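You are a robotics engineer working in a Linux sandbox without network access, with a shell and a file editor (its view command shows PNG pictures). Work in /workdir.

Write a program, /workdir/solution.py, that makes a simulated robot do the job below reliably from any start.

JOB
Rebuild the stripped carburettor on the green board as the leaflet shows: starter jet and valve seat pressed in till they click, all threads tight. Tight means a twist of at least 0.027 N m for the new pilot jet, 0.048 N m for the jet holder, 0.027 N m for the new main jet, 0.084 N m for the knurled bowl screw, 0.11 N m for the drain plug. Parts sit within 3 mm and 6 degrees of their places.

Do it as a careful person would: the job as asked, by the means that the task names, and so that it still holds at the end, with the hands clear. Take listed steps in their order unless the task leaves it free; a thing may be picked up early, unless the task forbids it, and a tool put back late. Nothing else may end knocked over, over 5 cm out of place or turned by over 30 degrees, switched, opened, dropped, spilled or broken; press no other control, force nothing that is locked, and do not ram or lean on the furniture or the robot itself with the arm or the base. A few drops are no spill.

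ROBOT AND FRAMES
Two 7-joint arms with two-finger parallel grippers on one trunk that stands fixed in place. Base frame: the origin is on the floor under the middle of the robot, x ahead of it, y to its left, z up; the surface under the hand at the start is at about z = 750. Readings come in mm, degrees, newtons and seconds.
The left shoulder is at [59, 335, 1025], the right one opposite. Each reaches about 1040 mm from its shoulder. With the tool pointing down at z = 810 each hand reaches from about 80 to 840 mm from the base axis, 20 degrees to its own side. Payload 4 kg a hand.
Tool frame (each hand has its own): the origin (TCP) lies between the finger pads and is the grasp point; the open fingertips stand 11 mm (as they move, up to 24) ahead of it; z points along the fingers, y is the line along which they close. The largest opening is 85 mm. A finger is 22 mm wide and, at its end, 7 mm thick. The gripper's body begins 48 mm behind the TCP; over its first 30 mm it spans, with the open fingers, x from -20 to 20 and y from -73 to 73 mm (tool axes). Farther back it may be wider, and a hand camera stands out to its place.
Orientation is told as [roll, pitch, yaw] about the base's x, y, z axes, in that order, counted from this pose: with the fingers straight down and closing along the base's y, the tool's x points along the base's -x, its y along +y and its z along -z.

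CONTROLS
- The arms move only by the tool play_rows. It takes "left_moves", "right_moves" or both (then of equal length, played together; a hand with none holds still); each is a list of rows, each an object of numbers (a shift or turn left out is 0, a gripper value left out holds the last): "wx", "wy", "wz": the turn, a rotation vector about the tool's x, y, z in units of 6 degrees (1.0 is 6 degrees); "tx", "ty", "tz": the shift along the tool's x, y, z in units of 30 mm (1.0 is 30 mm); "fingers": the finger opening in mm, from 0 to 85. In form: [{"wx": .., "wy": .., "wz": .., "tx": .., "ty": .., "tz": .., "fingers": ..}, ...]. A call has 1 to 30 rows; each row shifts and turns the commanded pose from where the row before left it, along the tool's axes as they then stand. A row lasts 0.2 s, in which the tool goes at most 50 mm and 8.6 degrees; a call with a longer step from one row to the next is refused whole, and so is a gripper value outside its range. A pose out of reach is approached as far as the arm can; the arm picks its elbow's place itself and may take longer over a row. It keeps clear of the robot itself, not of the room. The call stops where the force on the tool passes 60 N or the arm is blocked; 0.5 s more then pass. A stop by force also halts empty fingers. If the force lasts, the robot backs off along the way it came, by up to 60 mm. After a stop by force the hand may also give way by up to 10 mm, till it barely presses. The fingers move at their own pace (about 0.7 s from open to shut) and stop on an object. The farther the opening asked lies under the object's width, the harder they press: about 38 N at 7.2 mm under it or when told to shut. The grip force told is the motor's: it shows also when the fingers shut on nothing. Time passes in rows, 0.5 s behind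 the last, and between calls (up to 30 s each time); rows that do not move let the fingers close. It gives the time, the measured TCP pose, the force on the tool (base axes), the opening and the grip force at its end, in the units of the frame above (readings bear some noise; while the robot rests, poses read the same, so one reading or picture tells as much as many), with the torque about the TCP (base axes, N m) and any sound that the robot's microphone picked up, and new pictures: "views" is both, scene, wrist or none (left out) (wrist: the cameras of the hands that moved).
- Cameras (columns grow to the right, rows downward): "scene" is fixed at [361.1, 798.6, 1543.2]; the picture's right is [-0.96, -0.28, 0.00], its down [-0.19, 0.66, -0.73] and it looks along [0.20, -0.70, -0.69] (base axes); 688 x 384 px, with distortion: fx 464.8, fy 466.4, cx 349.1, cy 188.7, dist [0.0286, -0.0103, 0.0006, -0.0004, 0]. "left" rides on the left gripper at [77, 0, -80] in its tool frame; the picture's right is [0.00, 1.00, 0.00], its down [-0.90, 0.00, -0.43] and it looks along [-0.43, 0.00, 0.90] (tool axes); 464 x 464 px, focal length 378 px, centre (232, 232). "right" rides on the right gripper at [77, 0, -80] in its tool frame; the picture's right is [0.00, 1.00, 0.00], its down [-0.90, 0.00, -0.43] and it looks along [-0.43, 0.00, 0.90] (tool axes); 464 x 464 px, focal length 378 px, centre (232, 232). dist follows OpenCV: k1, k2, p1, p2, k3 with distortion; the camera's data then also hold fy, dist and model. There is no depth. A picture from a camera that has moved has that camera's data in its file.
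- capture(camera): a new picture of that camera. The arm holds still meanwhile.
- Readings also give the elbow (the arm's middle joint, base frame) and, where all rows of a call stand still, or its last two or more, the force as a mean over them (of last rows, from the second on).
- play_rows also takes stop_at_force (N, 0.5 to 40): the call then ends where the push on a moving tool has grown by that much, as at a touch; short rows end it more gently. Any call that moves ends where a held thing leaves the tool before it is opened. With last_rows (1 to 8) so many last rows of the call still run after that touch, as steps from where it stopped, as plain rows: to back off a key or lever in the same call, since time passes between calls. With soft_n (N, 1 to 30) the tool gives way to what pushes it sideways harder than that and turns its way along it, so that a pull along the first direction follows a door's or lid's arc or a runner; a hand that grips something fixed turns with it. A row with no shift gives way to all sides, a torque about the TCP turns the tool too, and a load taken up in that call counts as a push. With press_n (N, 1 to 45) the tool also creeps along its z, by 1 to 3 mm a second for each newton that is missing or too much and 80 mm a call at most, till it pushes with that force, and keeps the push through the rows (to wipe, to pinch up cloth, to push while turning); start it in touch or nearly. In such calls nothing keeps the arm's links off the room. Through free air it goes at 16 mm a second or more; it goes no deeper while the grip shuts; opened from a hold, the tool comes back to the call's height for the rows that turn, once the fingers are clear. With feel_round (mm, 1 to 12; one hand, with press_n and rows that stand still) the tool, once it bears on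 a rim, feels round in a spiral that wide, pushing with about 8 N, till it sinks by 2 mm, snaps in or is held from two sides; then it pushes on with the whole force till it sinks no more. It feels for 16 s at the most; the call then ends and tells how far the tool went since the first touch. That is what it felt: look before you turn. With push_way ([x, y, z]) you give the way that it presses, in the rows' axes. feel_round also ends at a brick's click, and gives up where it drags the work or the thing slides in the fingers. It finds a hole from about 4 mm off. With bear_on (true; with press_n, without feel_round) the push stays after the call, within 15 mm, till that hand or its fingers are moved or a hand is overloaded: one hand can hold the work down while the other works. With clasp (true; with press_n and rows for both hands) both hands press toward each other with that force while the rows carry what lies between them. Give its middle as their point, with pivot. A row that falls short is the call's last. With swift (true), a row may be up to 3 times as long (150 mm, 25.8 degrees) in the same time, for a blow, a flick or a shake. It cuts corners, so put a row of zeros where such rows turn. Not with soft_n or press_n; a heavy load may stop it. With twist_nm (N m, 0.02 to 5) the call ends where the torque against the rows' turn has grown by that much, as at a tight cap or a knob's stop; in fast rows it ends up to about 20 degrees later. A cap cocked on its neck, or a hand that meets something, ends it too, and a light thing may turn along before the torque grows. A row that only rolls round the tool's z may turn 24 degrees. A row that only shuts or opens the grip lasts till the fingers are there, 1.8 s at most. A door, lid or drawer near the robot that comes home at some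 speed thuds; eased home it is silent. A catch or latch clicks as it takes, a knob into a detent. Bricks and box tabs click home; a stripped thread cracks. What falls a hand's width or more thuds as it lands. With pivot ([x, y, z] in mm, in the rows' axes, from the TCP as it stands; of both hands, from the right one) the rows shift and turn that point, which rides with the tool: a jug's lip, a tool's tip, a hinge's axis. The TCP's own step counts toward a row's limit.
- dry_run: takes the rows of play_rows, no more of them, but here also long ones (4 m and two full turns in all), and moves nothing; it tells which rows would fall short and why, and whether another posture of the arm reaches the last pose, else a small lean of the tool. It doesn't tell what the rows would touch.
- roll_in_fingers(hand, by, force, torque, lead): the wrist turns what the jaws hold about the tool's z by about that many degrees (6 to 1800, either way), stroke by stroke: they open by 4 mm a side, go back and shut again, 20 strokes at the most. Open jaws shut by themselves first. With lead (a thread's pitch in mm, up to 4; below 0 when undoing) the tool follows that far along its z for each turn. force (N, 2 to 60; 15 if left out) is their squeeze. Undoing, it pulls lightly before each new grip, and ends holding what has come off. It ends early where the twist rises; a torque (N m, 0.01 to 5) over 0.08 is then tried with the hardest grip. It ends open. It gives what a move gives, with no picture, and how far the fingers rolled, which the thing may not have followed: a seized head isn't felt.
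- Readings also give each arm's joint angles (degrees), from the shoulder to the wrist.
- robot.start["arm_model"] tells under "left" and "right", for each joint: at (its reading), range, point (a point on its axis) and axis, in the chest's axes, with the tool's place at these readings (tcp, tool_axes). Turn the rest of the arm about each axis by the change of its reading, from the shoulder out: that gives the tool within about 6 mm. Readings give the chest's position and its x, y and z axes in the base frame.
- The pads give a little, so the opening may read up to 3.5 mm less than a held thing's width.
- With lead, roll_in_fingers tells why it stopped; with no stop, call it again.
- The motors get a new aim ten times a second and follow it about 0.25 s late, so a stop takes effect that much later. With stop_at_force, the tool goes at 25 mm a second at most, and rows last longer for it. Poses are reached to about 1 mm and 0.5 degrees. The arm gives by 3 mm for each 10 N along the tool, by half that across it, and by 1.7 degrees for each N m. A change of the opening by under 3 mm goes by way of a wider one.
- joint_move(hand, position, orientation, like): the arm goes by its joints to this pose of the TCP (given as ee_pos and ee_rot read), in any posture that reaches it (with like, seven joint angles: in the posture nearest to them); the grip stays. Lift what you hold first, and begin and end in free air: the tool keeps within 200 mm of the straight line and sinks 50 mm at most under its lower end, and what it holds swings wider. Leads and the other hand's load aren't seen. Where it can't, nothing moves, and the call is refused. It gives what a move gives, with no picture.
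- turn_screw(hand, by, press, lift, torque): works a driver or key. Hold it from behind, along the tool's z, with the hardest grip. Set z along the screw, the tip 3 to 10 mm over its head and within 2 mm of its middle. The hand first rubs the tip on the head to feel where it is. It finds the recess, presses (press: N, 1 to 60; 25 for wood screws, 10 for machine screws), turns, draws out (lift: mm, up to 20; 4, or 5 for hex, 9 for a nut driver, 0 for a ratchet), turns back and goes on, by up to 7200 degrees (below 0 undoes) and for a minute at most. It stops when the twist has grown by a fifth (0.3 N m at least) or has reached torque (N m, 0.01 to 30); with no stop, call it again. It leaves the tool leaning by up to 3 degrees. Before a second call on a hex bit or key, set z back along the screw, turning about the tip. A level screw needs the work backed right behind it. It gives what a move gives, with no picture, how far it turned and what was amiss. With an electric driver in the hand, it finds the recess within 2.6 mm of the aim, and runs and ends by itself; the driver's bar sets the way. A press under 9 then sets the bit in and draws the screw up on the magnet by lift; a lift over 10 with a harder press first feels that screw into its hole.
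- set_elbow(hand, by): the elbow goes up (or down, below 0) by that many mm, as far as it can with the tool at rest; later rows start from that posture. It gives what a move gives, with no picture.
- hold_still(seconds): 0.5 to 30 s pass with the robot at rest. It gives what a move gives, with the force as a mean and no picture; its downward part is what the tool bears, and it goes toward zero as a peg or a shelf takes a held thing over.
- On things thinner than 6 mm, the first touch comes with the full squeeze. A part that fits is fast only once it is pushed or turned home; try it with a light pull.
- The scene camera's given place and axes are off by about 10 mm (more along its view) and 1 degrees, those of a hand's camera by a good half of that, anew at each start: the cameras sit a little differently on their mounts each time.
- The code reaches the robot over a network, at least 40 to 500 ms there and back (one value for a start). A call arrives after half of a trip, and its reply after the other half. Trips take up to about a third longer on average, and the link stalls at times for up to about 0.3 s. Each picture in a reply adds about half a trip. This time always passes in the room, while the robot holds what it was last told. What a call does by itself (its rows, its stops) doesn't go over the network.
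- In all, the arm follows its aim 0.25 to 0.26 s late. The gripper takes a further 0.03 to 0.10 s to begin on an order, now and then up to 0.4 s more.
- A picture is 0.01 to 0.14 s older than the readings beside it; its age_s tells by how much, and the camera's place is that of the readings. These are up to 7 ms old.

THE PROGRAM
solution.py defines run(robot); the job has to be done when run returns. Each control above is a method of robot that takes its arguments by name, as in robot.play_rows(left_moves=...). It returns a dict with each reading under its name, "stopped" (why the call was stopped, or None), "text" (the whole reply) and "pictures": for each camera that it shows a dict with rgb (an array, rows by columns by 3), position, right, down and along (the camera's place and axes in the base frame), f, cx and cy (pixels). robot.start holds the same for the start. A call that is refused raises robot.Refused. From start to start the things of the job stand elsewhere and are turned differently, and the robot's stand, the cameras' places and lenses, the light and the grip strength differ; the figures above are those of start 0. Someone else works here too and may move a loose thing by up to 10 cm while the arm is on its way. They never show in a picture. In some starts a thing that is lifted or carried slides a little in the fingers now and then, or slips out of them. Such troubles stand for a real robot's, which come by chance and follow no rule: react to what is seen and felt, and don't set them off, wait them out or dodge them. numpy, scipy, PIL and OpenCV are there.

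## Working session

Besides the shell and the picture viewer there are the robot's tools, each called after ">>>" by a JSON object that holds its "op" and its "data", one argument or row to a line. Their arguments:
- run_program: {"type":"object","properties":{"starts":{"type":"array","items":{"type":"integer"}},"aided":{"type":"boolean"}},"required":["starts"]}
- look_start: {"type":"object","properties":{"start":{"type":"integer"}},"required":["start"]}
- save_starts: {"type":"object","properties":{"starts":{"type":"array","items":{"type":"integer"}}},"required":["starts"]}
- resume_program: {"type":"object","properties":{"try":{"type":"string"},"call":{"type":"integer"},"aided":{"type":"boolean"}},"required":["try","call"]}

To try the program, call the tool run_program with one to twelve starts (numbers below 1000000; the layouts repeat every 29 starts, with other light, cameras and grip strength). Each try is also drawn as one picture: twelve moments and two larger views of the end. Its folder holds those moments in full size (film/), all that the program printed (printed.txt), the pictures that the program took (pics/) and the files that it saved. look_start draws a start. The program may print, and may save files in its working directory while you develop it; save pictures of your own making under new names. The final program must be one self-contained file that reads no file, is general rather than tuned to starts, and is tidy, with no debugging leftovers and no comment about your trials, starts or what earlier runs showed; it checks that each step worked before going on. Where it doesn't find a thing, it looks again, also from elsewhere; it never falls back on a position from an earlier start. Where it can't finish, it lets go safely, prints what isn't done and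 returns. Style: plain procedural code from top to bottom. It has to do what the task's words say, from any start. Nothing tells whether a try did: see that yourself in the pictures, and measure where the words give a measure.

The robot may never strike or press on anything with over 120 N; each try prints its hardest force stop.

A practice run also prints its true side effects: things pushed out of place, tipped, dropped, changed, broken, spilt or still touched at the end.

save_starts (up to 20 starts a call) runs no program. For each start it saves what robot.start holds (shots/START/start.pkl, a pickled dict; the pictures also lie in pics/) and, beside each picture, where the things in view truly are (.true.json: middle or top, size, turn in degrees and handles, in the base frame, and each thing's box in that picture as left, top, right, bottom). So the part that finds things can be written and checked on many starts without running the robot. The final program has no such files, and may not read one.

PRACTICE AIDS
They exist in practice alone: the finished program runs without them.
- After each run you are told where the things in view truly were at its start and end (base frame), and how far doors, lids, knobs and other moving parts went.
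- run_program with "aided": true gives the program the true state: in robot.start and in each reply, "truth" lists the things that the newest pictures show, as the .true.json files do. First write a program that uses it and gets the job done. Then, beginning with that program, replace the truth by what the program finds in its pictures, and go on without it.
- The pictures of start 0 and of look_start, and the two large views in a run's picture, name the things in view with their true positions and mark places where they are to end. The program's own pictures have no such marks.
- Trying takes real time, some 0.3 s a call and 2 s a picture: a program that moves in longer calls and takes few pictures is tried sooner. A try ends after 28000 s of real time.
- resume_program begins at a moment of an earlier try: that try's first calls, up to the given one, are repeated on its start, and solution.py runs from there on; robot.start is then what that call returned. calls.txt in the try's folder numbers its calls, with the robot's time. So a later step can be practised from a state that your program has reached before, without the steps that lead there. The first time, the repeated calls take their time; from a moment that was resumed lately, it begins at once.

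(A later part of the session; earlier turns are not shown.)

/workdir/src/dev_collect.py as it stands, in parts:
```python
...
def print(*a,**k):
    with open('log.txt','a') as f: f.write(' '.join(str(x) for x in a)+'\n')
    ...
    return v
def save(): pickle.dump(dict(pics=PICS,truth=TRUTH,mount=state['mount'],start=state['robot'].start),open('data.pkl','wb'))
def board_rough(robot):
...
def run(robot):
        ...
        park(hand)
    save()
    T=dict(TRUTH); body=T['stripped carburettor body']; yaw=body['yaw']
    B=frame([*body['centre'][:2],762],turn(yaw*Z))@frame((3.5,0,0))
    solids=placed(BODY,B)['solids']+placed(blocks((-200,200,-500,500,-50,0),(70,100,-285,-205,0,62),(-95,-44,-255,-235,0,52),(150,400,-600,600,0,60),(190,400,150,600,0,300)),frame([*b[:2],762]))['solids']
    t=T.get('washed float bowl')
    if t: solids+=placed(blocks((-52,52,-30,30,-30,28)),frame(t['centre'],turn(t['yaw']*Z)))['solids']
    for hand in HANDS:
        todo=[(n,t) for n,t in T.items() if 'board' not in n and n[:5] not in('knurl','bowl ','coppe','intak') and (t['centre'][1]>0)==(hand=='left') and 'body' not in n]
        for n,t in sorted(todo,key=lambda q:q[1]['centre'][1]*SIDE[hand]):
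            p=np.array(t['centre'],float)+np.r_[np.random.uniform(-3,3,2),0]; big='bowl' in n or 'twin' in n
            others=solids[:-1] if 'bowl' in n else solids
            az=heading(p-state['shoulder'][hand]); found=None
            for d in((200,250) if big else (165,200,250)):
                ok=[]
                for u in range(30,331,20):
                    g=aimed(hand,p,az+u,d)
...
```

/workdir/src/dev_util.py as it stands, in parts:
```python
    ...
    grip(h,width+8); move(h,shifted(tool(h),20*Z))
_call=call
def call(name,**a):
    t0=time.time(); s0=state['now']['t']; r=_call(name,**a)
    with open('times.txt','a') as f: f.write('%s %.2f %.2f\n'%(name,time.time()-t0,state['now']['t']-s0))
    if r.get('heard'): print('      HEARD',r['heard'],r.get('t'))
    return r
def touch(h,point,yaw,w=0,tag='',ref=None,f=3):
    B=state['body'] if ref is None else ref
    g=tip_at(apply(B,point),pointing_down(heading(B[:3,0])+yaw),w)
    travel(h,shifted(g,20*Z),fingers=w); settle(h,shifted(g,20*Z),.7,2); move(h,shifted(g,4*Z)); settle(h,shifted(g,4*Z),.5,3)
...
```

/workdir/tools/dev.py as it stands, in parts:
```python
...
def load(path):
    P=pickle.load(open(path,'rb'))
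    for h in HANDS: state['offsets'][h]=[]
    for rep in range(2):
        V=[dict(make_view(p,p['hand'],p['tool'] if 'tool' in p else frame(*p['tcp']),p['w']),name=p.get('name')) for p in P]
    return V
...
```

>>> {"op": "run_program", "data": {
  "starts": [30,31,32,33,34,35,36,37,38,39,40,41],
  "aided": true
}}

```text
start 30: the program ran to its end; ended at 120 s after 81 calls; force stops 0; side effects: none; picture: runs/022_start30/film.png
truly, at the start (base frame, mm): stripped carburettor body middle [615.0, -44.0, 830.0], turned -90.0 degrees; float needle middle [462.0, -139.0, 758.0], turned 104.0 degrees; twin float middle [485.0, 91.0, 774.0], turned 100.0 degrees; jet baffle middle [621.0, 112.0, 768.0], turned -101.0 degrees; bowl gasket middle [655.0, -180.0, 772.0], turned -90.0 degrees; washed float bowl middle [483.0, -371.0, 779.0], turned -16.0 degrees; copper washer middle [605.0, -262.0, 772.0], turned -90.0 degrees; intake collar middle [521.0, -285.0, 787.0], turned 180.0 degrees; new pilot jet middle [609.0, 73.0, 769.0], turned -84.0 degrees; starter jet middle [488.0, -74.0, 772.0], turned -24.0 degrees; float valve seat middle [458.0, -64.0, 757.0], turned 59.0 degrees; jet holder middle [668.0, 57.0, 771.0], turned 64.0 degrees; new main jet middle [686.0, 111.0, 768.0], turned 84.0 degrees; drain plug middle [662.0, -383.0, 759.0], turned -83.0 degrees; knurled bowl screw middle [675.0, -262.0, 793.0], turned -90.0 degrees; knurled bowl screw middle [675.0, -307.0, 793.0], turned -90.0 degrees
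truly, at the end (base frame, mm): stripped carburettor body middle [615.0, -44.0, 830.0], turned -90.0 degrees; float needle middle [462.0, -139.0, 758.0], turned 104.0 degrees; twin float middle [485.0, 91.0, 774.0], turned 100.0 degrees; jet baffle middle [621.0, 112.0, 768.0], turned -101.0 degrees; bowl gasket middle [655.0, -180.0, 772.0], turned -90.0 degrees; washed float bowl middle [483.0, -371.0, 779.0], turned -16.0 degrees; copper washer middle [605.0, -262.0, 772.0], turned -90.0 degrees; intake collar middle [521.0, -285.0, 787.0], turned 180.0 degrees; new pilot jet middle [609.0, 73.0, 769.0], turned -84.0 degrees; starter jet middle [488.0, -74.0, 772.0], turned -24.0 degrees; float valve seat middle [458.0, -64.0, 757.0], turned 59.0 degrees; jet holder middle [668.0, 57.0, 771.0], turned 64.0 degrees; new main jet middle [686.0, 111.0, 768.0], turned 84.0 degrees; drain plug middle [662.0, -383.0, 759.0], turned -83.0 degrees; knurled bowl screw middle [675.0, -262.0, 793.0], turned -90.0 degrees; knurled bowl screw middle [675.0, -307.0, 793.0], turned -90.0 degrees

start 31: the program ran to its end; ended at 129 s after 81 calls; force stops 0; side effects: none; picture: runs/022_start31/film.png
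truly, at the start (base frame, mm): stripped carburettor body middle [686.0, -12.0, 830.0], turned 120.0 degrees; float needle middle [573.0, -9.0, 770.0], turned 156.0 degrees; twin float middle [692.0, 232.0, 765.0], turned -90.0 degrees; jet baffle middle [554.0, 243.0, 756.0], turned 95.0 degrees; bowl gasket middle [705.0, -230.0, 772.0], turned -90.0 degrees; washed float bowl middle [606.0, -422.0, 781.0], turned 50.0 degrees; copper washer middle [655.0, -312.0, 772.0], turned -90.0 degrees; intake collar middle [571.0, -335.0, 787.0], turned 180.0 degrees; new pilot jet middle [500.0, 146.0, 757.0], turned 167.0 degrees; starter jet middle [525.0, -216.0, 772.0], turned -5.0 degrees; float valve seat middle [536.0, 60.0, 769.0], turned 48.0 degrees; jet holder middle [580.0, -151.0, 771.0], turned 164.0 degrees; new main jet middle [549.0, -215.0, 768.0], turned -128.0 degrees; drain plug middle [566.0, -102.0, 771.0], turned -174.0 degrees; knurled bowl screw middle [725.0, -312.0, 793.0], turned -90.0 degrees; knurled bowl screw middle [725.0, -357.0, 793.0], turned -90.0 degrees
truly, at the end (base frame, mm): stripped carburettor body middle [686.0, -12.0, 830.0], turned 120.0 degrees; twin float middle [692.0, 232.0, 765.0], turned -90.0 degrees; jet baffle middle [554.0, 243.0, 756.0], turned 95.0 degrees; bowl gasket middle [705.0, -230.0, 772.0], turned -90.0 degrees; washed float bowl middle [606.0, -422.0, 781.0], turned 50.0 degrees; copper washer middle [655.0, -312.0, 772.0], turned -90.0 degrees; intake collar middle [571.0, -335.0, 787.0], turned 180.0 degrees; new pilot jet middle [500.0, 146.0, 757.0], turned 167.0 degrees; starter jet middle [525.0, -216.0, 772.0], turned -5.0 degrees; float valve seat middle [536.0, 60.0, 769.0], turned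 48.0 degrees; jet holder middle [580.0, -151.0, 771.0], turned 164.0 degrees; new main jet middle [549.0, -215.0, 768.0], turned -128.0 degrees; drain plug middle [566.0, -102.0, 771.0], turned -174.0 degrees; knurled bowl screw middle [725.0, -312.0, 793.0], turned -90.0 degrees; knurled bowl screw middle [725.0, -357.0, 793.0], turned -90.0 degrees
truly, parts that move: fuel tap lever turns from 0 (shut) to 90 (open) degrees: 0 at the start, 0 to 0 on the way, 0 at the end

start 32: the program ran to its end; ended at 159 s after 81 calls; force stops 0; side effects: none; picture: runs/022_start32/film.png
truly, at the start (base frame, mm): stripped carburettor body middle [665.0, 6.0, 830.0], turned -90.0 degrees; float needle middle [495.0, 49.0, 758.0], turned -44.0 degrees; twin float middle [520.0, 138.0, 774.0], turned 75.0 degrees; jet baffle middle [693.0, 180.0, 768.0], turned 151.0 degrees; bowl gasket middle [705.0, -130.0, 772.0], turned -90.0 degrees; washed float bowl middle [554.0, 3.0, 786.0], turned 94.0 degrees; copper washer middle [655.0, -212.0, 772.0], turned -90.0 degrees; intake collar middle [571.0, -235.0, 787.0], turned 180.0 degrees; new pilot jet middle [606.0, 322.0, 757.0], turned 90.0 degrees; starter jet middle [722.0, 298.0, 772.0], turned 152.0 degrees; float valve seat middle [704.0, 91.0, 769.0], turned 37.0 degrees; jet holder middle [519.0, 293.0, 771.0], turned 98.0 degrees; new main jet middle [545.0, -132.0, 768.0], turned 39.0 degrees; drain plug middle [575.0, -103.0, 771.0], turned 18.0 degrees; knurled bowl screw middle [725.0, -212.0, 793.0], turned -90.0 degrees; knurled bowl screw middle [725.0, -257.0, 793.0], turned -90.0 degrees
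truly, at the end (base frame, mm): stripped carburettor body middle [665.0, 6.0, 830.0], turned -90.0 degrees; jet baffle middle [693.0, 180.0, 768.0], turned 151.0 degrees; bowl gasket middle [705.0, -130.0, 772.0], turned -90.0 degrees; washed float bowl middle [554.0, 3.0, 786.0], turned 94.0 degrees; new pilot jet middle [606.0, 322.0, 757.0], turned 90.0 degrees; starter jet middle [722.0, 298.0, 772.0], turned 152.0 degrees; float valve seat middle [704.0, 91.0, 769.0], turned 37.0 degrees; jet holder middle [519.0, 293.0, 771.0], turned 98.0 degrees; knurled bowl screw middle [725.0, -212.0, 793.0], turned -90.0 degrees; knurled bowl screw middle [725.0, -257.0, 793.0], turned -90.0 degrees
truly, parts that move: fuel tap lever turns from 0 (shut) to 90 (open) degrees: 0 at the start, 0 to 0 on the way, 0 at the end

start 33: the program ran to its end; ended at 116 s after 81 calls; force stops 0; side effects: none; picture: runs/022_start33/film.png
truly, at the start (base frame, mm): stripped carburettor body middle [707.0, 33.0, 830.0], turned -12.0 degrees; twin float middle [727.0, 301.0, 774.0], turned -98.0 degrees; jet baffle middle [607.0, 305.0, 768.0], turned -138.0 degrees; bowl gasket middle [705.0, -130.0, 772.0], turned -90.0 degrees; washed float bowl middle [552.0, -131.0, 786.0], turned -70.0 degrees; copper washer middle [655.0, -212.0, 772.0], turned -90.0 degrees; intake collar middle [571.0, -235.0, 787.0], turned 180.0 degrees; new pilot jet middle [585.0, 334.0, 757.0], turned 98.0 degrees; starter jet middle [675.0, 323.0, 760.0], turned 5.0 degrees; float valve seat middle [579.0, 10.0, 769.0], turned -64.0 degrees; jet holder middle [576.0, 97.0, 771.0], turned -165.0 degrees; new main jet middle [495.0, 3.0, 756.0], turned 158.0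 degrees; drain plug middle [539.0, 21.0, 771.0], turned 89.0 degrees; knurled bowl screw middle [725.0, -212.0, 793.0], turned -90.0 degrees; knurled bowl screw middle [725.0, -257.0, 793.0], turned -90.0 degrees; green job board middle [640.0, 10.0, 780.0], turned -90.0 degrees
truly, at the end (base frame, mm): twin float middle [727.0, 301.0, 774.0], turned -98.0 degrees; jet baffle middle [607.0, 305.0, 768.0], turned -138.0 degrees; new pilot jet middle [585.0, 334.0, 757.0], turned 98.0 degrees; starter jet middle [675.0, 323.0, 760.0], turned 5.0 degrees; new main jet middle [495.0, 3.0, 756.0], turned 158.0 degrees; drain plug middle [539.0, 21.0, 771.0], turned 89.0 degrees; knurled bowl screw middle [725.0, -257.0, 793.0], turned -90.0 degrees

start 34: the program ran to its end; ended at 137 s after 81 calls; force stops 0; side effects: none; picture: runs/022_start34/film.png
truly, at the start (base frame, mm): stripped carburettor body middle [651.0, 187.0, 830.0], turned 98.0 degrees; float needle middle [459.0, 127.0, 758.0], turned -116.0 degrees; twin float middle [462.0, 403.0, 769.0], turned 103.0 degrees; jet baffle middle [499.0, 205.0, 768.0], turned -65.0 degrees; bowl gasket middle [655.0, -30.0, 772.0], turned -90.0 degrees; washed float bowl middle [558.0, -31.0, 786.0], turned -90.0 degrees; copper washer middle [605.0, -112.0, 772.0], turned -90.0 degrees; intake collar middle [521.0, -135.0, 787.0], turned 180.0 degrees; new pilot jet middle [688.0, 85.0, 769.0], turned 109.0 degrees; starter jet middle [472.0, -12.0, 772.0], turned -82.0 degrees; float valve seat middle [565.0, 408.0, 769.0], turned 144.0 degrees; jet holder middle [486.0, 264.0, 771.0], turned -26.0 degrees; new main jet middle [561.0, 368.0, 768.0], turned 10.0 degrees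; drain plug middle [467.0, -99.0, 771.0], turned -130.0 degrees; knurled bowl screw middle [675.0, -112.0, 793.0], turned -90.0 degrees; knurled bowl screw middle [675.0, -157.0, 793.0], turned -90.0 degrees
truly, at the end (base frame, mm): stripped carburettor body middle [651.0, 187.0, 830.0], turned 98.0 degrees; twin float middle [462.0, 403.0, 769.0], turned 103.0 degrees; bowl gasket middle [655.0, -30.0, 772.0], turned -90.0 degrees; washed float bowl middle [558.0, -31.0, 786.0], turned -90.0 degrees; copper washer middle [605.0, -112.0, 772.0], turned -90.0 degrees; intake collar middle [521.0, -135.0, 787.0], turned 180.0 degrees; starter jet middle [472.0, -12.0, 772.0], turned -82.0 degrees; float valve seat middle [565.0, 408.0, 769.0], turned 144.0 degrees; new main jet middle [561.0, 368.0, 768.0], turned 10.0 degrees; drain plug middle [467.0, -99.0, 771.0], turned -130.0 degrees; knurled bowl screw middle [675.0, -112.0, 793.0], turned -90.0 degrees; knurled bowl screw middle [675.0, -157.0, 793.0], turned -90.0 degrees
truly, parts that move: fuel tap lever turns from 0 (shut) to 90 (open) degrees: 0 at the start, 0 to 0 on the way, 0 at the end

start 35: the program ran to its end; ended at 132 s after 81 calls; force stops 0; side effects: none; picture: runs/022_start35/film.png
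truly, at the start (base frame, mm): stripped carburettor body middle [581.0, 19.0, 830.0], turned -121.0 degrees; twin float middle [708.0, 197.0, 774.0], turned -70.0 degrees; jet baffle middle [691.0, 137.0, 768.0], turned -16.0 degrees; bowl gasket middle [705.0, -130.0, 772.0], turned -90.0 degrees; washed float bowl middle [558.0, -317.0, 781.0], turned 57.0 degrees; copper washer middle [655.0, -212.0, 772.0], turned -90.0 degrees; intake collar middle [571.0, -235.0, 787.0], turned 180.0 degrees; new pilot jet middle [683.0, -41.0, 769.0], turned -165.0 degrees; starter jet middle [538.0, 265.0, 772.0], turned 159.0 degrees; float valve seat middle [557.0, 216.0, 769.0], turned 142.0 degrees; jet holder middle [717.0, 290.0, 771.0], turned 176.0 degrees; new main jet middle [486.0, -201.0, 756.0], turned -145.0 degrees; drain plug middle [645.0, -351.0, 759.0], turned -120.0 degrees; knurled bowl screw middle [725.0, -212.0, 793.0], turned -90.0 degrees; knurled bowl screw middle [725.0, -257.0, 793.0], turned -90.0 degrees; green job board middle [640.0, 10.0, 780.0], turned -90.0 degrees
truly, at the end (base frame, mm): stripped carburettor body middle [581.0, 19.0, 830.0], turned -121.0 degrees; float needle middle [565.0, 317.0, 758.0], turned 7.0 degrees; twin float middle [708.0, 197.0, 774.0], turned -70.0 degrees; jet baffle middle [691.0, 137.0, 768.0], turned -16.0 degrees; bowl gasket middle [705.0, -130.0, 772.0], turned -90.0 degrees; washed float bowl middle [558.0, -317.0, 781.0], turned 57.0 degrees; intake collar middle [571.0, -235.0, 787.0], turned 180.0 degrees; starter jet middle [538.0, 265.0, 772.0], turned 159.0 degrees; jet holder middle [717.0, 290.0, 771.0], turned 176.0 degrees; drain plug middle [645.0, -351.0, 759.0], turned -120.0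 degrees; knurled bowl screw middle [725.0, -212.0, 793.0], turned -90.0 degrees; knurled bowl screw middle [725.0, -257.0, 793.0], turned -90.0 degrees
truly, parts that move: fuel tap lever turns from 0 (shut) to 90 (open) degrees: 0 at the start, 0 to 0 on the way, 0 at the end

start 36: the program ran to its end; ended at 120 s after 81 calls; force stops 0; side effects: none; picture: runs/022_start36/film.png
truly, at the start (base frame, mm): stripped carburettor body middle [677.0, 62.0, 830.0], turned -88.0 degrees; float needle middle [447.0, 323.0, 758.0], turned 119.0 degrees; twin float middle [511.0, 407.0, 762.0], turned -134.0 degrees; jet baffle middle [480.0, 287.0, 768.0], turned 78.0 degrees; bowl gasket middle [655.0, -80.0, 772.0], turned -90.0 degrees; washed float bowl middle [637.0, 213.0, 786.0], turned -10.0 degrees; copper washer middle [605.0, -162.0, 772.0], turned -90.0 degrees; intake collar middle [521.0, -185.0, 787.0], turned 180.0 degrees; new pilot jet middle [632.0, 370.0, 757.0], turned 3.0 degrees; starter jet middle [534.0, 65.0, 772.0], turned 139.0 degrees; float valve seat middle [476.0, 51.0, 769.0], turned 112.0 degrees; jet holder middle [577.0, 270.0, 771.0], turned 0.0 degrees; new main jet middle [578.0, 335.0, 768.0], turned -179.0 degrees; drain plug middle [469.0, -146.0, 771.0], turned -51.0 degrees; knurled bowl screw middle [675.0, -162.0, 793.0], turned -90.0 degrees; knurled bowl screw middle [675.0, -207.0, 793.0], turned -90.0 degrees
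truly, at the end (base frame, mm): stripped carburettor body middle [677.0, 62.0, 830.0], turned -88.0 degrees; float needle middle [447.0, 323.0, 758.0], turned 119.0 degrees; twin float middle [511.0, 407.0, 762.0], turned -134.0 degrees; jet baffle middle [480.0, 287.0, 768.0], turned 78.0 degrees; bowl gasket middle [655.0, -80.0, 772.0], turned -90.0 degrees; washed float bowl middle [637.0, 213.0, 786.0], turned -10.0 degrees; intake collar middle [521.0, -185.0, 787.0], turned 180.0 degrees; new pilot jet middle [632.0, 370.0, 757.0], turned 3.0 degrees; starter jet middle [534.0, 65.0, 772.0], turned 139.0 degrees; float valve seat middle [476.0, 51.0, 769.0], turned 112.0 degrees; jet holder middle [577.0, 270.0, 771.0], turned 0.0 degrees; new main jet middle [578.0, 335.0, 768.0], turned -179.0 degrees; drain plug middle [469.0, -146.0, 771.0], turned -51.0 degrees; knurled bowl screw middle [675.0, -162.0, 793.0], turned -90.0 degrees; knurled bowl screw middle [675.0, -207.0, 793.0], turned -90.0 degrees

start 37: the program ran to its end; ended at 135 s after 81 calls; force stops 0; side effects: none; picture: runs/022_start37/film.png
truly, at the start (base frame, mm): stripped carburettor body middle [665.0, -44.0, 830.0], turned -90.0 degrees; twin float middle [519.0, 46.0, 774.0], turned 60.0 degrees; jet baffle middle [730.0, 158.0, 768.0], turned 146.0 degrees; bowl gasket middle [705.0, -180.0, 772.0], turned -90.0 degrees; washed float bowl middle [542.0, -210.0, 786.0], turned 166.0 degrees; copper washer middle [655.0, -262.0, 772.0], turned -90.0 degrees; intake collar middle [571.0, -285.0, 787.0], turned 180.0 degrees; new pilot jet middle [490.0, 159.0, 757.0], turned 55.0 degrees; starter jet middle [528.0, -117.0, 772.0], turned 80.0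 degrees; float valve seat middle [621.0, 180.0, 769.0], turned -155.0 degrees; jet holder middle [698.0, 129.0, 771.0], turned -52.0 degrees; new main jet middle [517.0, 272.0, 756.0], turned 57.0 degrees; drain plug middle [530.0, -361.0, 759.0], turned 166.0 degrees; knurled bowl screw middle [725.0, -262.0, 793.0], turned -90.0 degrees; knurled bowl screw middle [725.0, -307.0, 793.0], turned -90.0 degrees; green job board middle [640.0, -40.0, 780.0], turned -90.0 degrees
truly, at the end (base frame, mm): stripped carburettor body middle [665.0, -44.0, 830.0], turned -90.0 degrees; jet baffle middle [730.0, 158.0, 768.0], turned 146.0 degrees; washed float bowl middle [542.0, -210.0, 786.0], turned 166.0 degrees; float valve seat middle [621.0, 180.0, 769.0], turned -155.0 degrees; jet holder middle [698.0, 129.0, 771.0], turned -52.0 degrees; new main jet middle [517.0, 272.0, 756.0], turned 57.0 degrees
truly, parts that move: fuel tap lever turns from 0 (shut) to 90 (open) degrees: 0 at the start, 0 to 0 on the way, 0 at the end

start 38: the program ran to its end; ended at 122 s after 81 calls; force stops 0; side effects: none; picture: runs/022_start38/film.png
truly, at the start (base frame, mm): stripped carburettor body middle [665.0, -44.0, 830.0], turned -90.0 degrees; float needle middle [503.0, 6.0, 758.0], turned -47.0 degrees; twin float middle [715.0, 88.0, 774.0], turned -177.0 degrees; jet baffle middle [560.0, -65.0, 768.0], turned 135.0 degrees; bowl gasket middle [705.0, -180.0, 772.0], turned -90.0 degrees; washed float bowl middle [583.0, -197.0, 786.0], turned 74.0 degrees; copper washer middle [655.0, -262.0, 772.0], turned -90.0 degrees; intake collar middle [571.0, -285.0, 787.0], turned 180.0 degrees; new pilot jet middle [497.0, 256.0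, 754.0], turned 89.0 degrees; starter jet middle [737.0, 282.0, 760.0], turned -135.0 degrees; float valve seat middle [596.0, 273.0, 757.0], turned 85.0 degrees; jet holder middle [517.0, -212.0, 771.0], turned -126.0 degrees; new main jet middle [484.0, -153.0, 756.0], turned -52.0 degrees; drain plug middle [687.0, -366.0, 759.0], turned 68.0 degrees; knurled bowl screw middle [725.0, -262.0, 793.0], turned -90.0 degrees; knurled bowl screw middle [725.0, -307.0, 793.0], turned -90.0 degrees
truly, at the end (base frame, mm): stripped carburettor body middle [665.0, -44.0, 830.0], turned -90.0 degrees; twin float middle [715.0, 88.0, 774.0], turned -177.0 degrees; jet baffle middle [560.0, -65.0, 768.0], turned 135.0 degrees; bowl gasket middle [705.0, -180.0, 772.0], turned -90.0 degrees; washed float bowl middle [583.0, -197.0, 786.0], turned 74.0 degrees; copper washer middle [655.0, -262.0, 772.0], turned -90.0 degrees; intake collar middle [571.0, -285.0, 787.0], turned 180.0 degrees; starter jet middle [737.0, 282.0, 760.0], turned -135.0 degrees; jet holder middle [517.0, -212.0, 771.0], turned -126.0 degrees; drain plug middle [687.0, -366.0, 759.0], turned 68.0 degrees; knurled bowl screw middle [725.0, -262.0, 793.0], turned -90.0 degrees; knurled bowl screw middle [725.0, -307.0, 793.0], turned -90.0 degrees
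truly, parts that move: fuel tap lever turns from 0 (shut) to 90 (open) degrees: 0 at the start, 0 to 0 on the way, 0 at the end

start 39: the program ran to its end; ended at 126 s after 81 calls; force stops 0; side effects: none; picture: runs/022_start39/film.png
truly, at the start (base frame, mm): stripped carburettor body middle [665.0, 56.0, 830.0], turned -90.0 degrees; float needle middle [564.0, 346.0, 770.0], turned 121.0 degrees; twin float middle [708.0, 351.0, 774.0], turned 32.0 degrees; jet baffle middle [605.0, 154.0, 768.0], turned 88.0 degrees; bowl gasket middle [705.0, -80.0, 772.0], turned -90.0 degrees; washed float bowl middle [563.0, -89.0, 786.0], turned 38.0 degrees; copper washer middle [655.0, -162.0, 772.0], turned -90.0 degrees; intake collar middle [571.0, -185.0, 787.0], turned 180.0 degrees; new pilot jet middle [534.0, 32.0, 769.0], turned -116.0 degrees; starter jet middle [732.0, 213.0, 772.0], turned 155.0 degrees; float valve seat middle [722.0, 175.0, 769.0], turned -75.0 degrees; jet holder middle [610.0, 296.0, 771.0], turned 42.0 degrees; new main jet middle [531.0, 282.0, 768.0], turned -16.0 degrees; drain plug middle [503.0, -195.0, 759.0], turned -90.0 degrees; knurled bowl screw middle [725.0, -162.0, 793.0], turned -90.0 degrees; knurled bowl screw middle [725.0, -207.0, 793.0], turned -90.0 degrees
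truly, at the end (base frame, mm): twin float middle [708.0, 351.0, 774.0], turned 32.0 degrees; washed float bowl middle [563.0, -89.0, 786.0], turned 38.0 degrees; intake collar middle [571.0, -185.0, 787.0], turned 180.0 degrees; new pilot jet middle [534.0, 32.0, 769.0], turned -116.0 degrees; starter jet middle [732.0, 213.0, 772.0], turned 155.0 degrees; new main jet middle [531.0, 282.0, 768.0], turned -16.0 degrees; drain plug middle [503.0, -195.0, 759.0], turned -90.0 degrees
truly, parts that move: fuel tap lever turns from 0 (shut) to 90 (open) degrees: 0 at the start, 0 to 0 on the way, 0 at the end

start 40: the program ran to its end; ended at 150 s after 82 calls; force stops 0; side effects: none; picture: runs/022_start40/film.png
truly, at the start (base frame, mm): stripped carburettor body middle [665.0, 6.0, 830.0], turned -90.0 degrees; twin float middle [520.0, 35.0, 774.0], turned 76.0 degrees; jet baffle middle [638.0, 134.0, 768.0], turned 28.0 degrees; bowl gasket middle [705.0, -130.0, 772.0], turned -90.0 degrees; washed float bowl middle [578.0, -145.0, 786.0], turned 70.0 degrees; copper washer middle [655.0, -212.0, 772.0], turned -90.0 degrees; intake collar middle [571.0, -235.0, 787.0], turned 180.0 degrees; new pilot jet middle [740.0, 79.0, 769.0], turned -27.0 degrees; starter jet middle [574.0, 86.0, 772.0], turned -145.0 degrees; float valve seat middle [706.0, 120.0, 769.0], turned -92.0 degrees; jet holder middle [543.0, 233.0, 771.0], turned 82.0 degrees; new main jet middle [589.0, 49.0, 768.0], turned 11.0 degrees; drain plug middle [518.0, -314.0, 759.0], turned 46.0 degrees; knurled bowl screw middle [725.0, -212.0, 793.0], turned -90.0 degrees; knurled bowl screw middle [725.0, -257.0, 793.0], turned -90.0 degrees
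truly, at the end (base frame, mm): stripped carburettor body middle [665.0, 6.0, 830.0], turned -90.0 degrees; float needle middle [619.0, 266.0, 770.0], turned -117.0 degrees; twin float middle [520.0, 35.0, 774.0], turned 76.0 degrees; jet baffle middle [638.0, 134.0, 768.0], turned 28.0 degrees; bowl gasket middle [705.0, -130.0, 772.0], turned -90.0 degrees; washed float bowl middle [578.0, -145.0, 786.0], turned 70.0 degrees; copper washer middle [655.0, -212.0, 772.0], turned -90.0 degrees; intake collar middle [571.0, -235.0, 787.0], turned 180.0 degrees; starter jet middle [574.0, 86.0, 772.0], turned -145.0 degrees; jet holder middle [543.0, 233.0, 771.0], turned 82.0 degrees; new main jet middle [589.0, 49.0, 768.0], turned 11.0 degrees; drain plug middle [518.0, -314.0, 759.0], turned 46.0 degrees; knurled bowl screw middle [725.0, -212.0, 793.0], turned -90.0 degrees; knurled bowl screw middle [725.0, -257.0, 793.0], turned -90.0 degrees

start 41: the program ran to its end; ended at 114 s after 81 calls; force stops 0; side effects: none; picture: runs/022_start41/film.png
truly, at the start (base frame, mm): stripped carburettor body middle [615.0, 6.0, 830.0], turned -90.0 degrees; float needle middle [530.0, 4.0, 770.0], turned 137.0 degrees; twin float middle [641.0, 359.0, 762.0], turned -40.0 degrees; jet baffle middle [452.0, 166.0, 756.0], turned 96.0 degrees; bowl gasket middle [655.0, -130.0, 772.0], turned -90.0 degrees; washed float bowl middle [558.0, -131.0, 786.0], turned -90.0 degrees; copper washer middle [605.0, -212.0, 772.0], turned -90.0 degrees; intake collar middle [521.0, -235.0, 787.0], turned 180.0 degrees; new pilot jet middle [435.0, 92.0, 757.0], turned 106.0 degrees; starter jet middle [661.0, 204.0, 772.0], turned 105.0 degrees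; float valve seat middle [518.0, 306.0, 769.0], turned -139.0 degrees; jet holder middle [495.0, 81.0, 771.0], turned -115.0 degrees; new main jet middle [484.0, -120.0, 768.0], turned -107.0 degrees; drain plug middle [626.0, -340.0, 759.0], turned 61.0 degrees; knurled bowl screw middle [675.0, -212.0, 793.0], turned -90.0 degrees; knurled bowl screw middle [675.0, -257.0, 793.0], turned -90.0 degrees
truly, at the end (base frame, mm): stripped carburettor body middle [615.0, 6.0, 830.0], turned -90.0 degrees; twin float middle [641.0, 359.0, 762.0], turned -40.0 degrees; jet baffle middle [452.0, 166.0, 756.0], turned 96.0 degrees; bowl gasket middle [655.0, -130.0, 772.0], turned -90.0 degrees; washed float bowl middle [558.0, -131.0, 786.0], turned -90.0 degrees; intake collar middle [521.0, -235.0, 787.0], turned 180.0 degrees; new pilot jet middle [435.0, 92.0, 757.0], turned 106.0 degrees; float valve seat middle [518.0, 306.0, 769.0], turned -139.0 degrees; jet holder middle [495.0, 81.0, 771.0], turned -115.0 degrees; drain plug middle [626.0, -340.0, 759.0], turned 61.0 degrees; knurled bowl screw middle [675.0, -212.0, 793.0], turned -90.0 degrees; knurled bowl screw middle [675.0, -257.0, 793.0], turned -90.0 degrees
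```

```bash
cd /workdir; for s in 30 31 32 33 34 35 36 37 38 39 40 41; do echo "== $s: $(grep -v '^end\|^board' runs/022_start$s/log.txt | cut -c1-110 | tr '\n' ';')"; done; python3 - <<'E'
import pickle
d=pickle.load(open('/workdir/runs/022_start31/data.pkl','rb'))
print(sorted(d['truth']))
for k,t in d['truth'].items():
    if 'tap' in k or 'body' in k: print(t)
E
```

```text
== 30: mount left [-0.44 -2.26  4.73 -0.17 -0.28  0.11] 0.93;off left 55.0 0 4.879838342199401 None [18.0, 43.7, -33.0, 65.6, 22.6, 76.8, 131.4] 622.0747177355063;off right -170.0 0 4.744017476261151 None [-17.1, 41.3, -57.1, 83.6, 35.0, 74.2, 128.3] 550.7753087571645;mount right [ 1.45 -4.7   4.18 -0.37 -0.11  0.03] 0.94;off right -170.0 1 4.474315760078005 None [5.3, 39.0, -13.0, 68.8, 8.4, 73.1, -17.9] 614.2559278913326;
== 31: mount left [-1.33 -1.44 -6.24 -0.41  0.06 -0.38] 0.95;off right -170.0 0 5.414845110680583 None [-19.4, 47.6, -60.1, 74.4, 40.4, 80.0, 126.7] 585.0396148833787;mount right [ 3.3  -1.73  1.17  0.05 -0.39 -0.4 ] 0.93;off right -400.0 1 5.843014226611586 None [-23.2, 50.2, -21.3, 49.1, 16.3, 83.3, 7.3] 663.727527800121;no view fuel tap lever;no view emery stick;
== 32: mount left [ 3.69  2.2   1.01  0.51 -0.16  0.61] 0.89;mount right [-4.92  1.94  2.83 -0.37  0.03  0.16] 0.91;no view fuel tap lever;no view brake shoe;no view emery stick;
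== 33: mount left [ 7.31 -3.76  7.9   0.12 -0.    0.49] 0.93;mount right [-0.59 -1.41  2.24  0.38  0.06 -0.04] 0.91;off right -55.0 0 4.257549747143325 None [15.0, 46.9, -29.9, 57.5, 21.5, 80.2, 139.8] 647.8262518840013;no view carburettor leaflet;no view brake shoe;no view emery stick;
== 34: mount left [-4.22 -1.3   0.22  0.13 -0.06 -0.13] 0.93;off left 400.0 1 4.31381975401464 None [-14.8, 42.1, 6.0, 61.5, -4.3, 76.6, 20.4] 632.3385842310065;mount right [ 0.29 -9.1   8.84 -0.09 -0.15  0.12] 0.91;no view brake shoe;no view emery stick;
== 35: mount left [-3.86  7.17 11.4   0.59  0.02  0.58] 0.91;mount right [-3.2  -0.2  -0.64 -0.17  0.49 -0.31] 0.9;off right -55.0 1 4.270557801675905 None [22.2, 56.2, -13.3, 33.5, 10.8, 90.8, -29.4] 707.6944712135542;no view fuel tap lever;no view brake shoe;no view emery stick;
== 36: mount left [-2.31  1.   -4.4  -0.04 -0.02  0.43] 0.93;mount right [ 4.88  0.96  9.39 -0.27  0.43  0.35] 0.93;no view brake shoe;
== 37: mount left [-2.74 -0.1  -4.26 -0.02 -0.25 -0.04] 0.89;mount right [-5.22  1.81 -7.99  0.04 -0.09 -0.2 ] 0.93;no view carburettor leaflet;no view fuel tap lever;no view emery stick;
== 38: mount left [-8.89  1.24 -7.25  0.18 -0.   -0.02] 0.95;mount right [-0.65 -3.78  7.35 -0.41  0.12 -0.53] 0.89;off right -55.0 1 38.282687074307646 None [175.4, -64.2, 97.0, 57.5, 64.2, 97.9, 42.0] 687.0154287342795;no view fuel tap lever;no view brake shoe;no view emery stick;
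== 39: mount left [ 1.24 -2.64 -0.76  0.55  0.19  0.1 ] 0.92;mount right [ 0.11 -1.45  6.45  0.29  0.28 -0.6 ] 0.93;no view emery stick;
== 40: mount left [1.64 0.3  2.02 0.04 0.14 0.41] 0.93;mount right [ 0.75  4.56  2.45  0.09 -0.16  0.04] 0.91;off right -170.0 1 4.070524763266205 None [7.3, 48.7, -22.5, 51.4, 16.9, 82.2, -24.8] 663.225558449667;no view carburettor leaflet;no view brake shoe;no view emery stick;
== 41: mount left [ 3.61  0.14  7.59 -0.39  0.03  0.12] 0.92;mount right [ 0.1  -3.93 12.97  0.22 -0.31 -0.05] 0.84;no view fuel tap;no view brake shoe;no view emery stick;no view worn brake shoe;
['bowl gasket', 'carburettor leaflet', 'copper washer', 'drain plug', 'emery stick', 'float needle', 'float valve seat', 'fuel tap lever', 'green job board', 'intake collar', 'jet baffle', 'jet holder', 'knurled bowl screw-310.0', 'knurled bowl screw-360.0', 'new main jet', 'new pilot jet', 'starter jet', 'stripped carburettor body', 'twin float', 'washed float bowl']
{'name': 'stripped carburettor body', 'centre': [686.0, -12.0, 830.0], 'size': [128.0, 110.0, 136.0], 'yaw': 120.0, 'tilt': 0, 'foot_top_z': [762.0, 898.0]}
{'name': 'fuel tap lever', 'centre': [800.0, -147.0, 759.0], 'moves': 'turns', 'axis': [0.11, 0.99, 0.0], 'pivot': [814.0, -148.0, 762.0], 'now': 0.0, 'shut_open': [0.0, 90.0]}
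```

```bash
cd /workdir && python3 - <<'E'
s=open('src/dev_collect.py').read()
s=s.replace("and 'body' not in n]","and 'body' not in n and any(k in n for k in('jet','float','plug'))]")
s=s.replace("def save():","""_call=call
def call(name,**a):
    r=_call(name,**a)
    if name=='play_rows':
        h='left' if 'left_moves' in a else 'right'
        with open('joints.txt','a') as f: f.write('%s %.1f %s %s %s\\n'%(h,r['t'],r[h+'_ee_pos'],r[h+'_ee_rot'],r[h+'_joint angles']))
    return r
def save():""")
open('src/dev_collect.py','w').write(s)
E
./mk dev_collect; python3 - <<'E'
import pickle
d=pickle.load(open('/workdir/runs/022_start38/data.pkl','rb'))
s=d['start']
print(s['right_joint angles'],s['left_joint angles'],s['right_ee_pos'])
for k,v in s['arm_model']['right'].items(): print(k,v)
E
cat runs/022_start38/calls.txt | sed -n 20,45p | tr '\n' ';'
```

```text
[132.4, -27.8, 83.0, 89.4, 27.7, 93.7, 131.6] [16.3, 19.2, -20.0, 70.5, 6.5, 91.3, 144.9] [401.2, -225.3, 1114.0]
at [132.37, -27.85, 82.97, 89.43, 27.71, 93.7, 131.64]
range [[-175.0, 175.0], [-126.0, 126.0], [-175.0, 175.0], [2.0, 145.0], [-175.0, 175.0], [-117.0, 117.0], [-175.0, 175.0]]
point [[60.0, -330.0, -128.4], [64.0, -326.4, 0.0], [134.9, -394.7, 186.0], [196.8, -463.7, 375.0], [330.7, -304.7, 391.7], [400.9, -225.7, 398.7], [401.0, -225.4, 231.2]]
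axis [[0.0, 0.0, 1.0], [-0.7388, -0.6739, 0.0], [-0.3148, 0.3451, -0.8842], [-0.6817, 0.566, 0.4636], [-0.6635, -0.7452, -0.066], [-0.7468, 0.665, -0.0005], [-0.0013, -0.0007, 1.0]]
slides [False, False, False, False, False, False, False]
tcp [401.2, -225.3, 89.2]
tool_axes [[-1.0, 0.0007, -0.0013], [0.0007, 1.0, 0.0007], [0.0013, 0.0007, -1.0]]
20 26.0 s play_rows;21 29.0 s play_rows;22 29.1 s capture;23 30.3 s play_rows;24 30.4 s capture;25 31.6 s play_rows;26 31.6 s capture;27 33.1 s play_rows;28 33.1 s capture;29 34.7 s play_rows;30 34.8 s capture;31 37.6 s play_rows;32 37.7 s capture;33 40.7 s play_rows;34 40.8 s capture;35 42.0 s play_rows;36 42.1 s capture;37 43.5 s play_rows;38 43.5 s capture;39 46.7 s play_rows;40 50.8 s play_rows;41 50.9 s capture;42 54.3 s play_rows;43 54.3 s capture;44 57.8 s play_rows;45 57.9 s capture;
```

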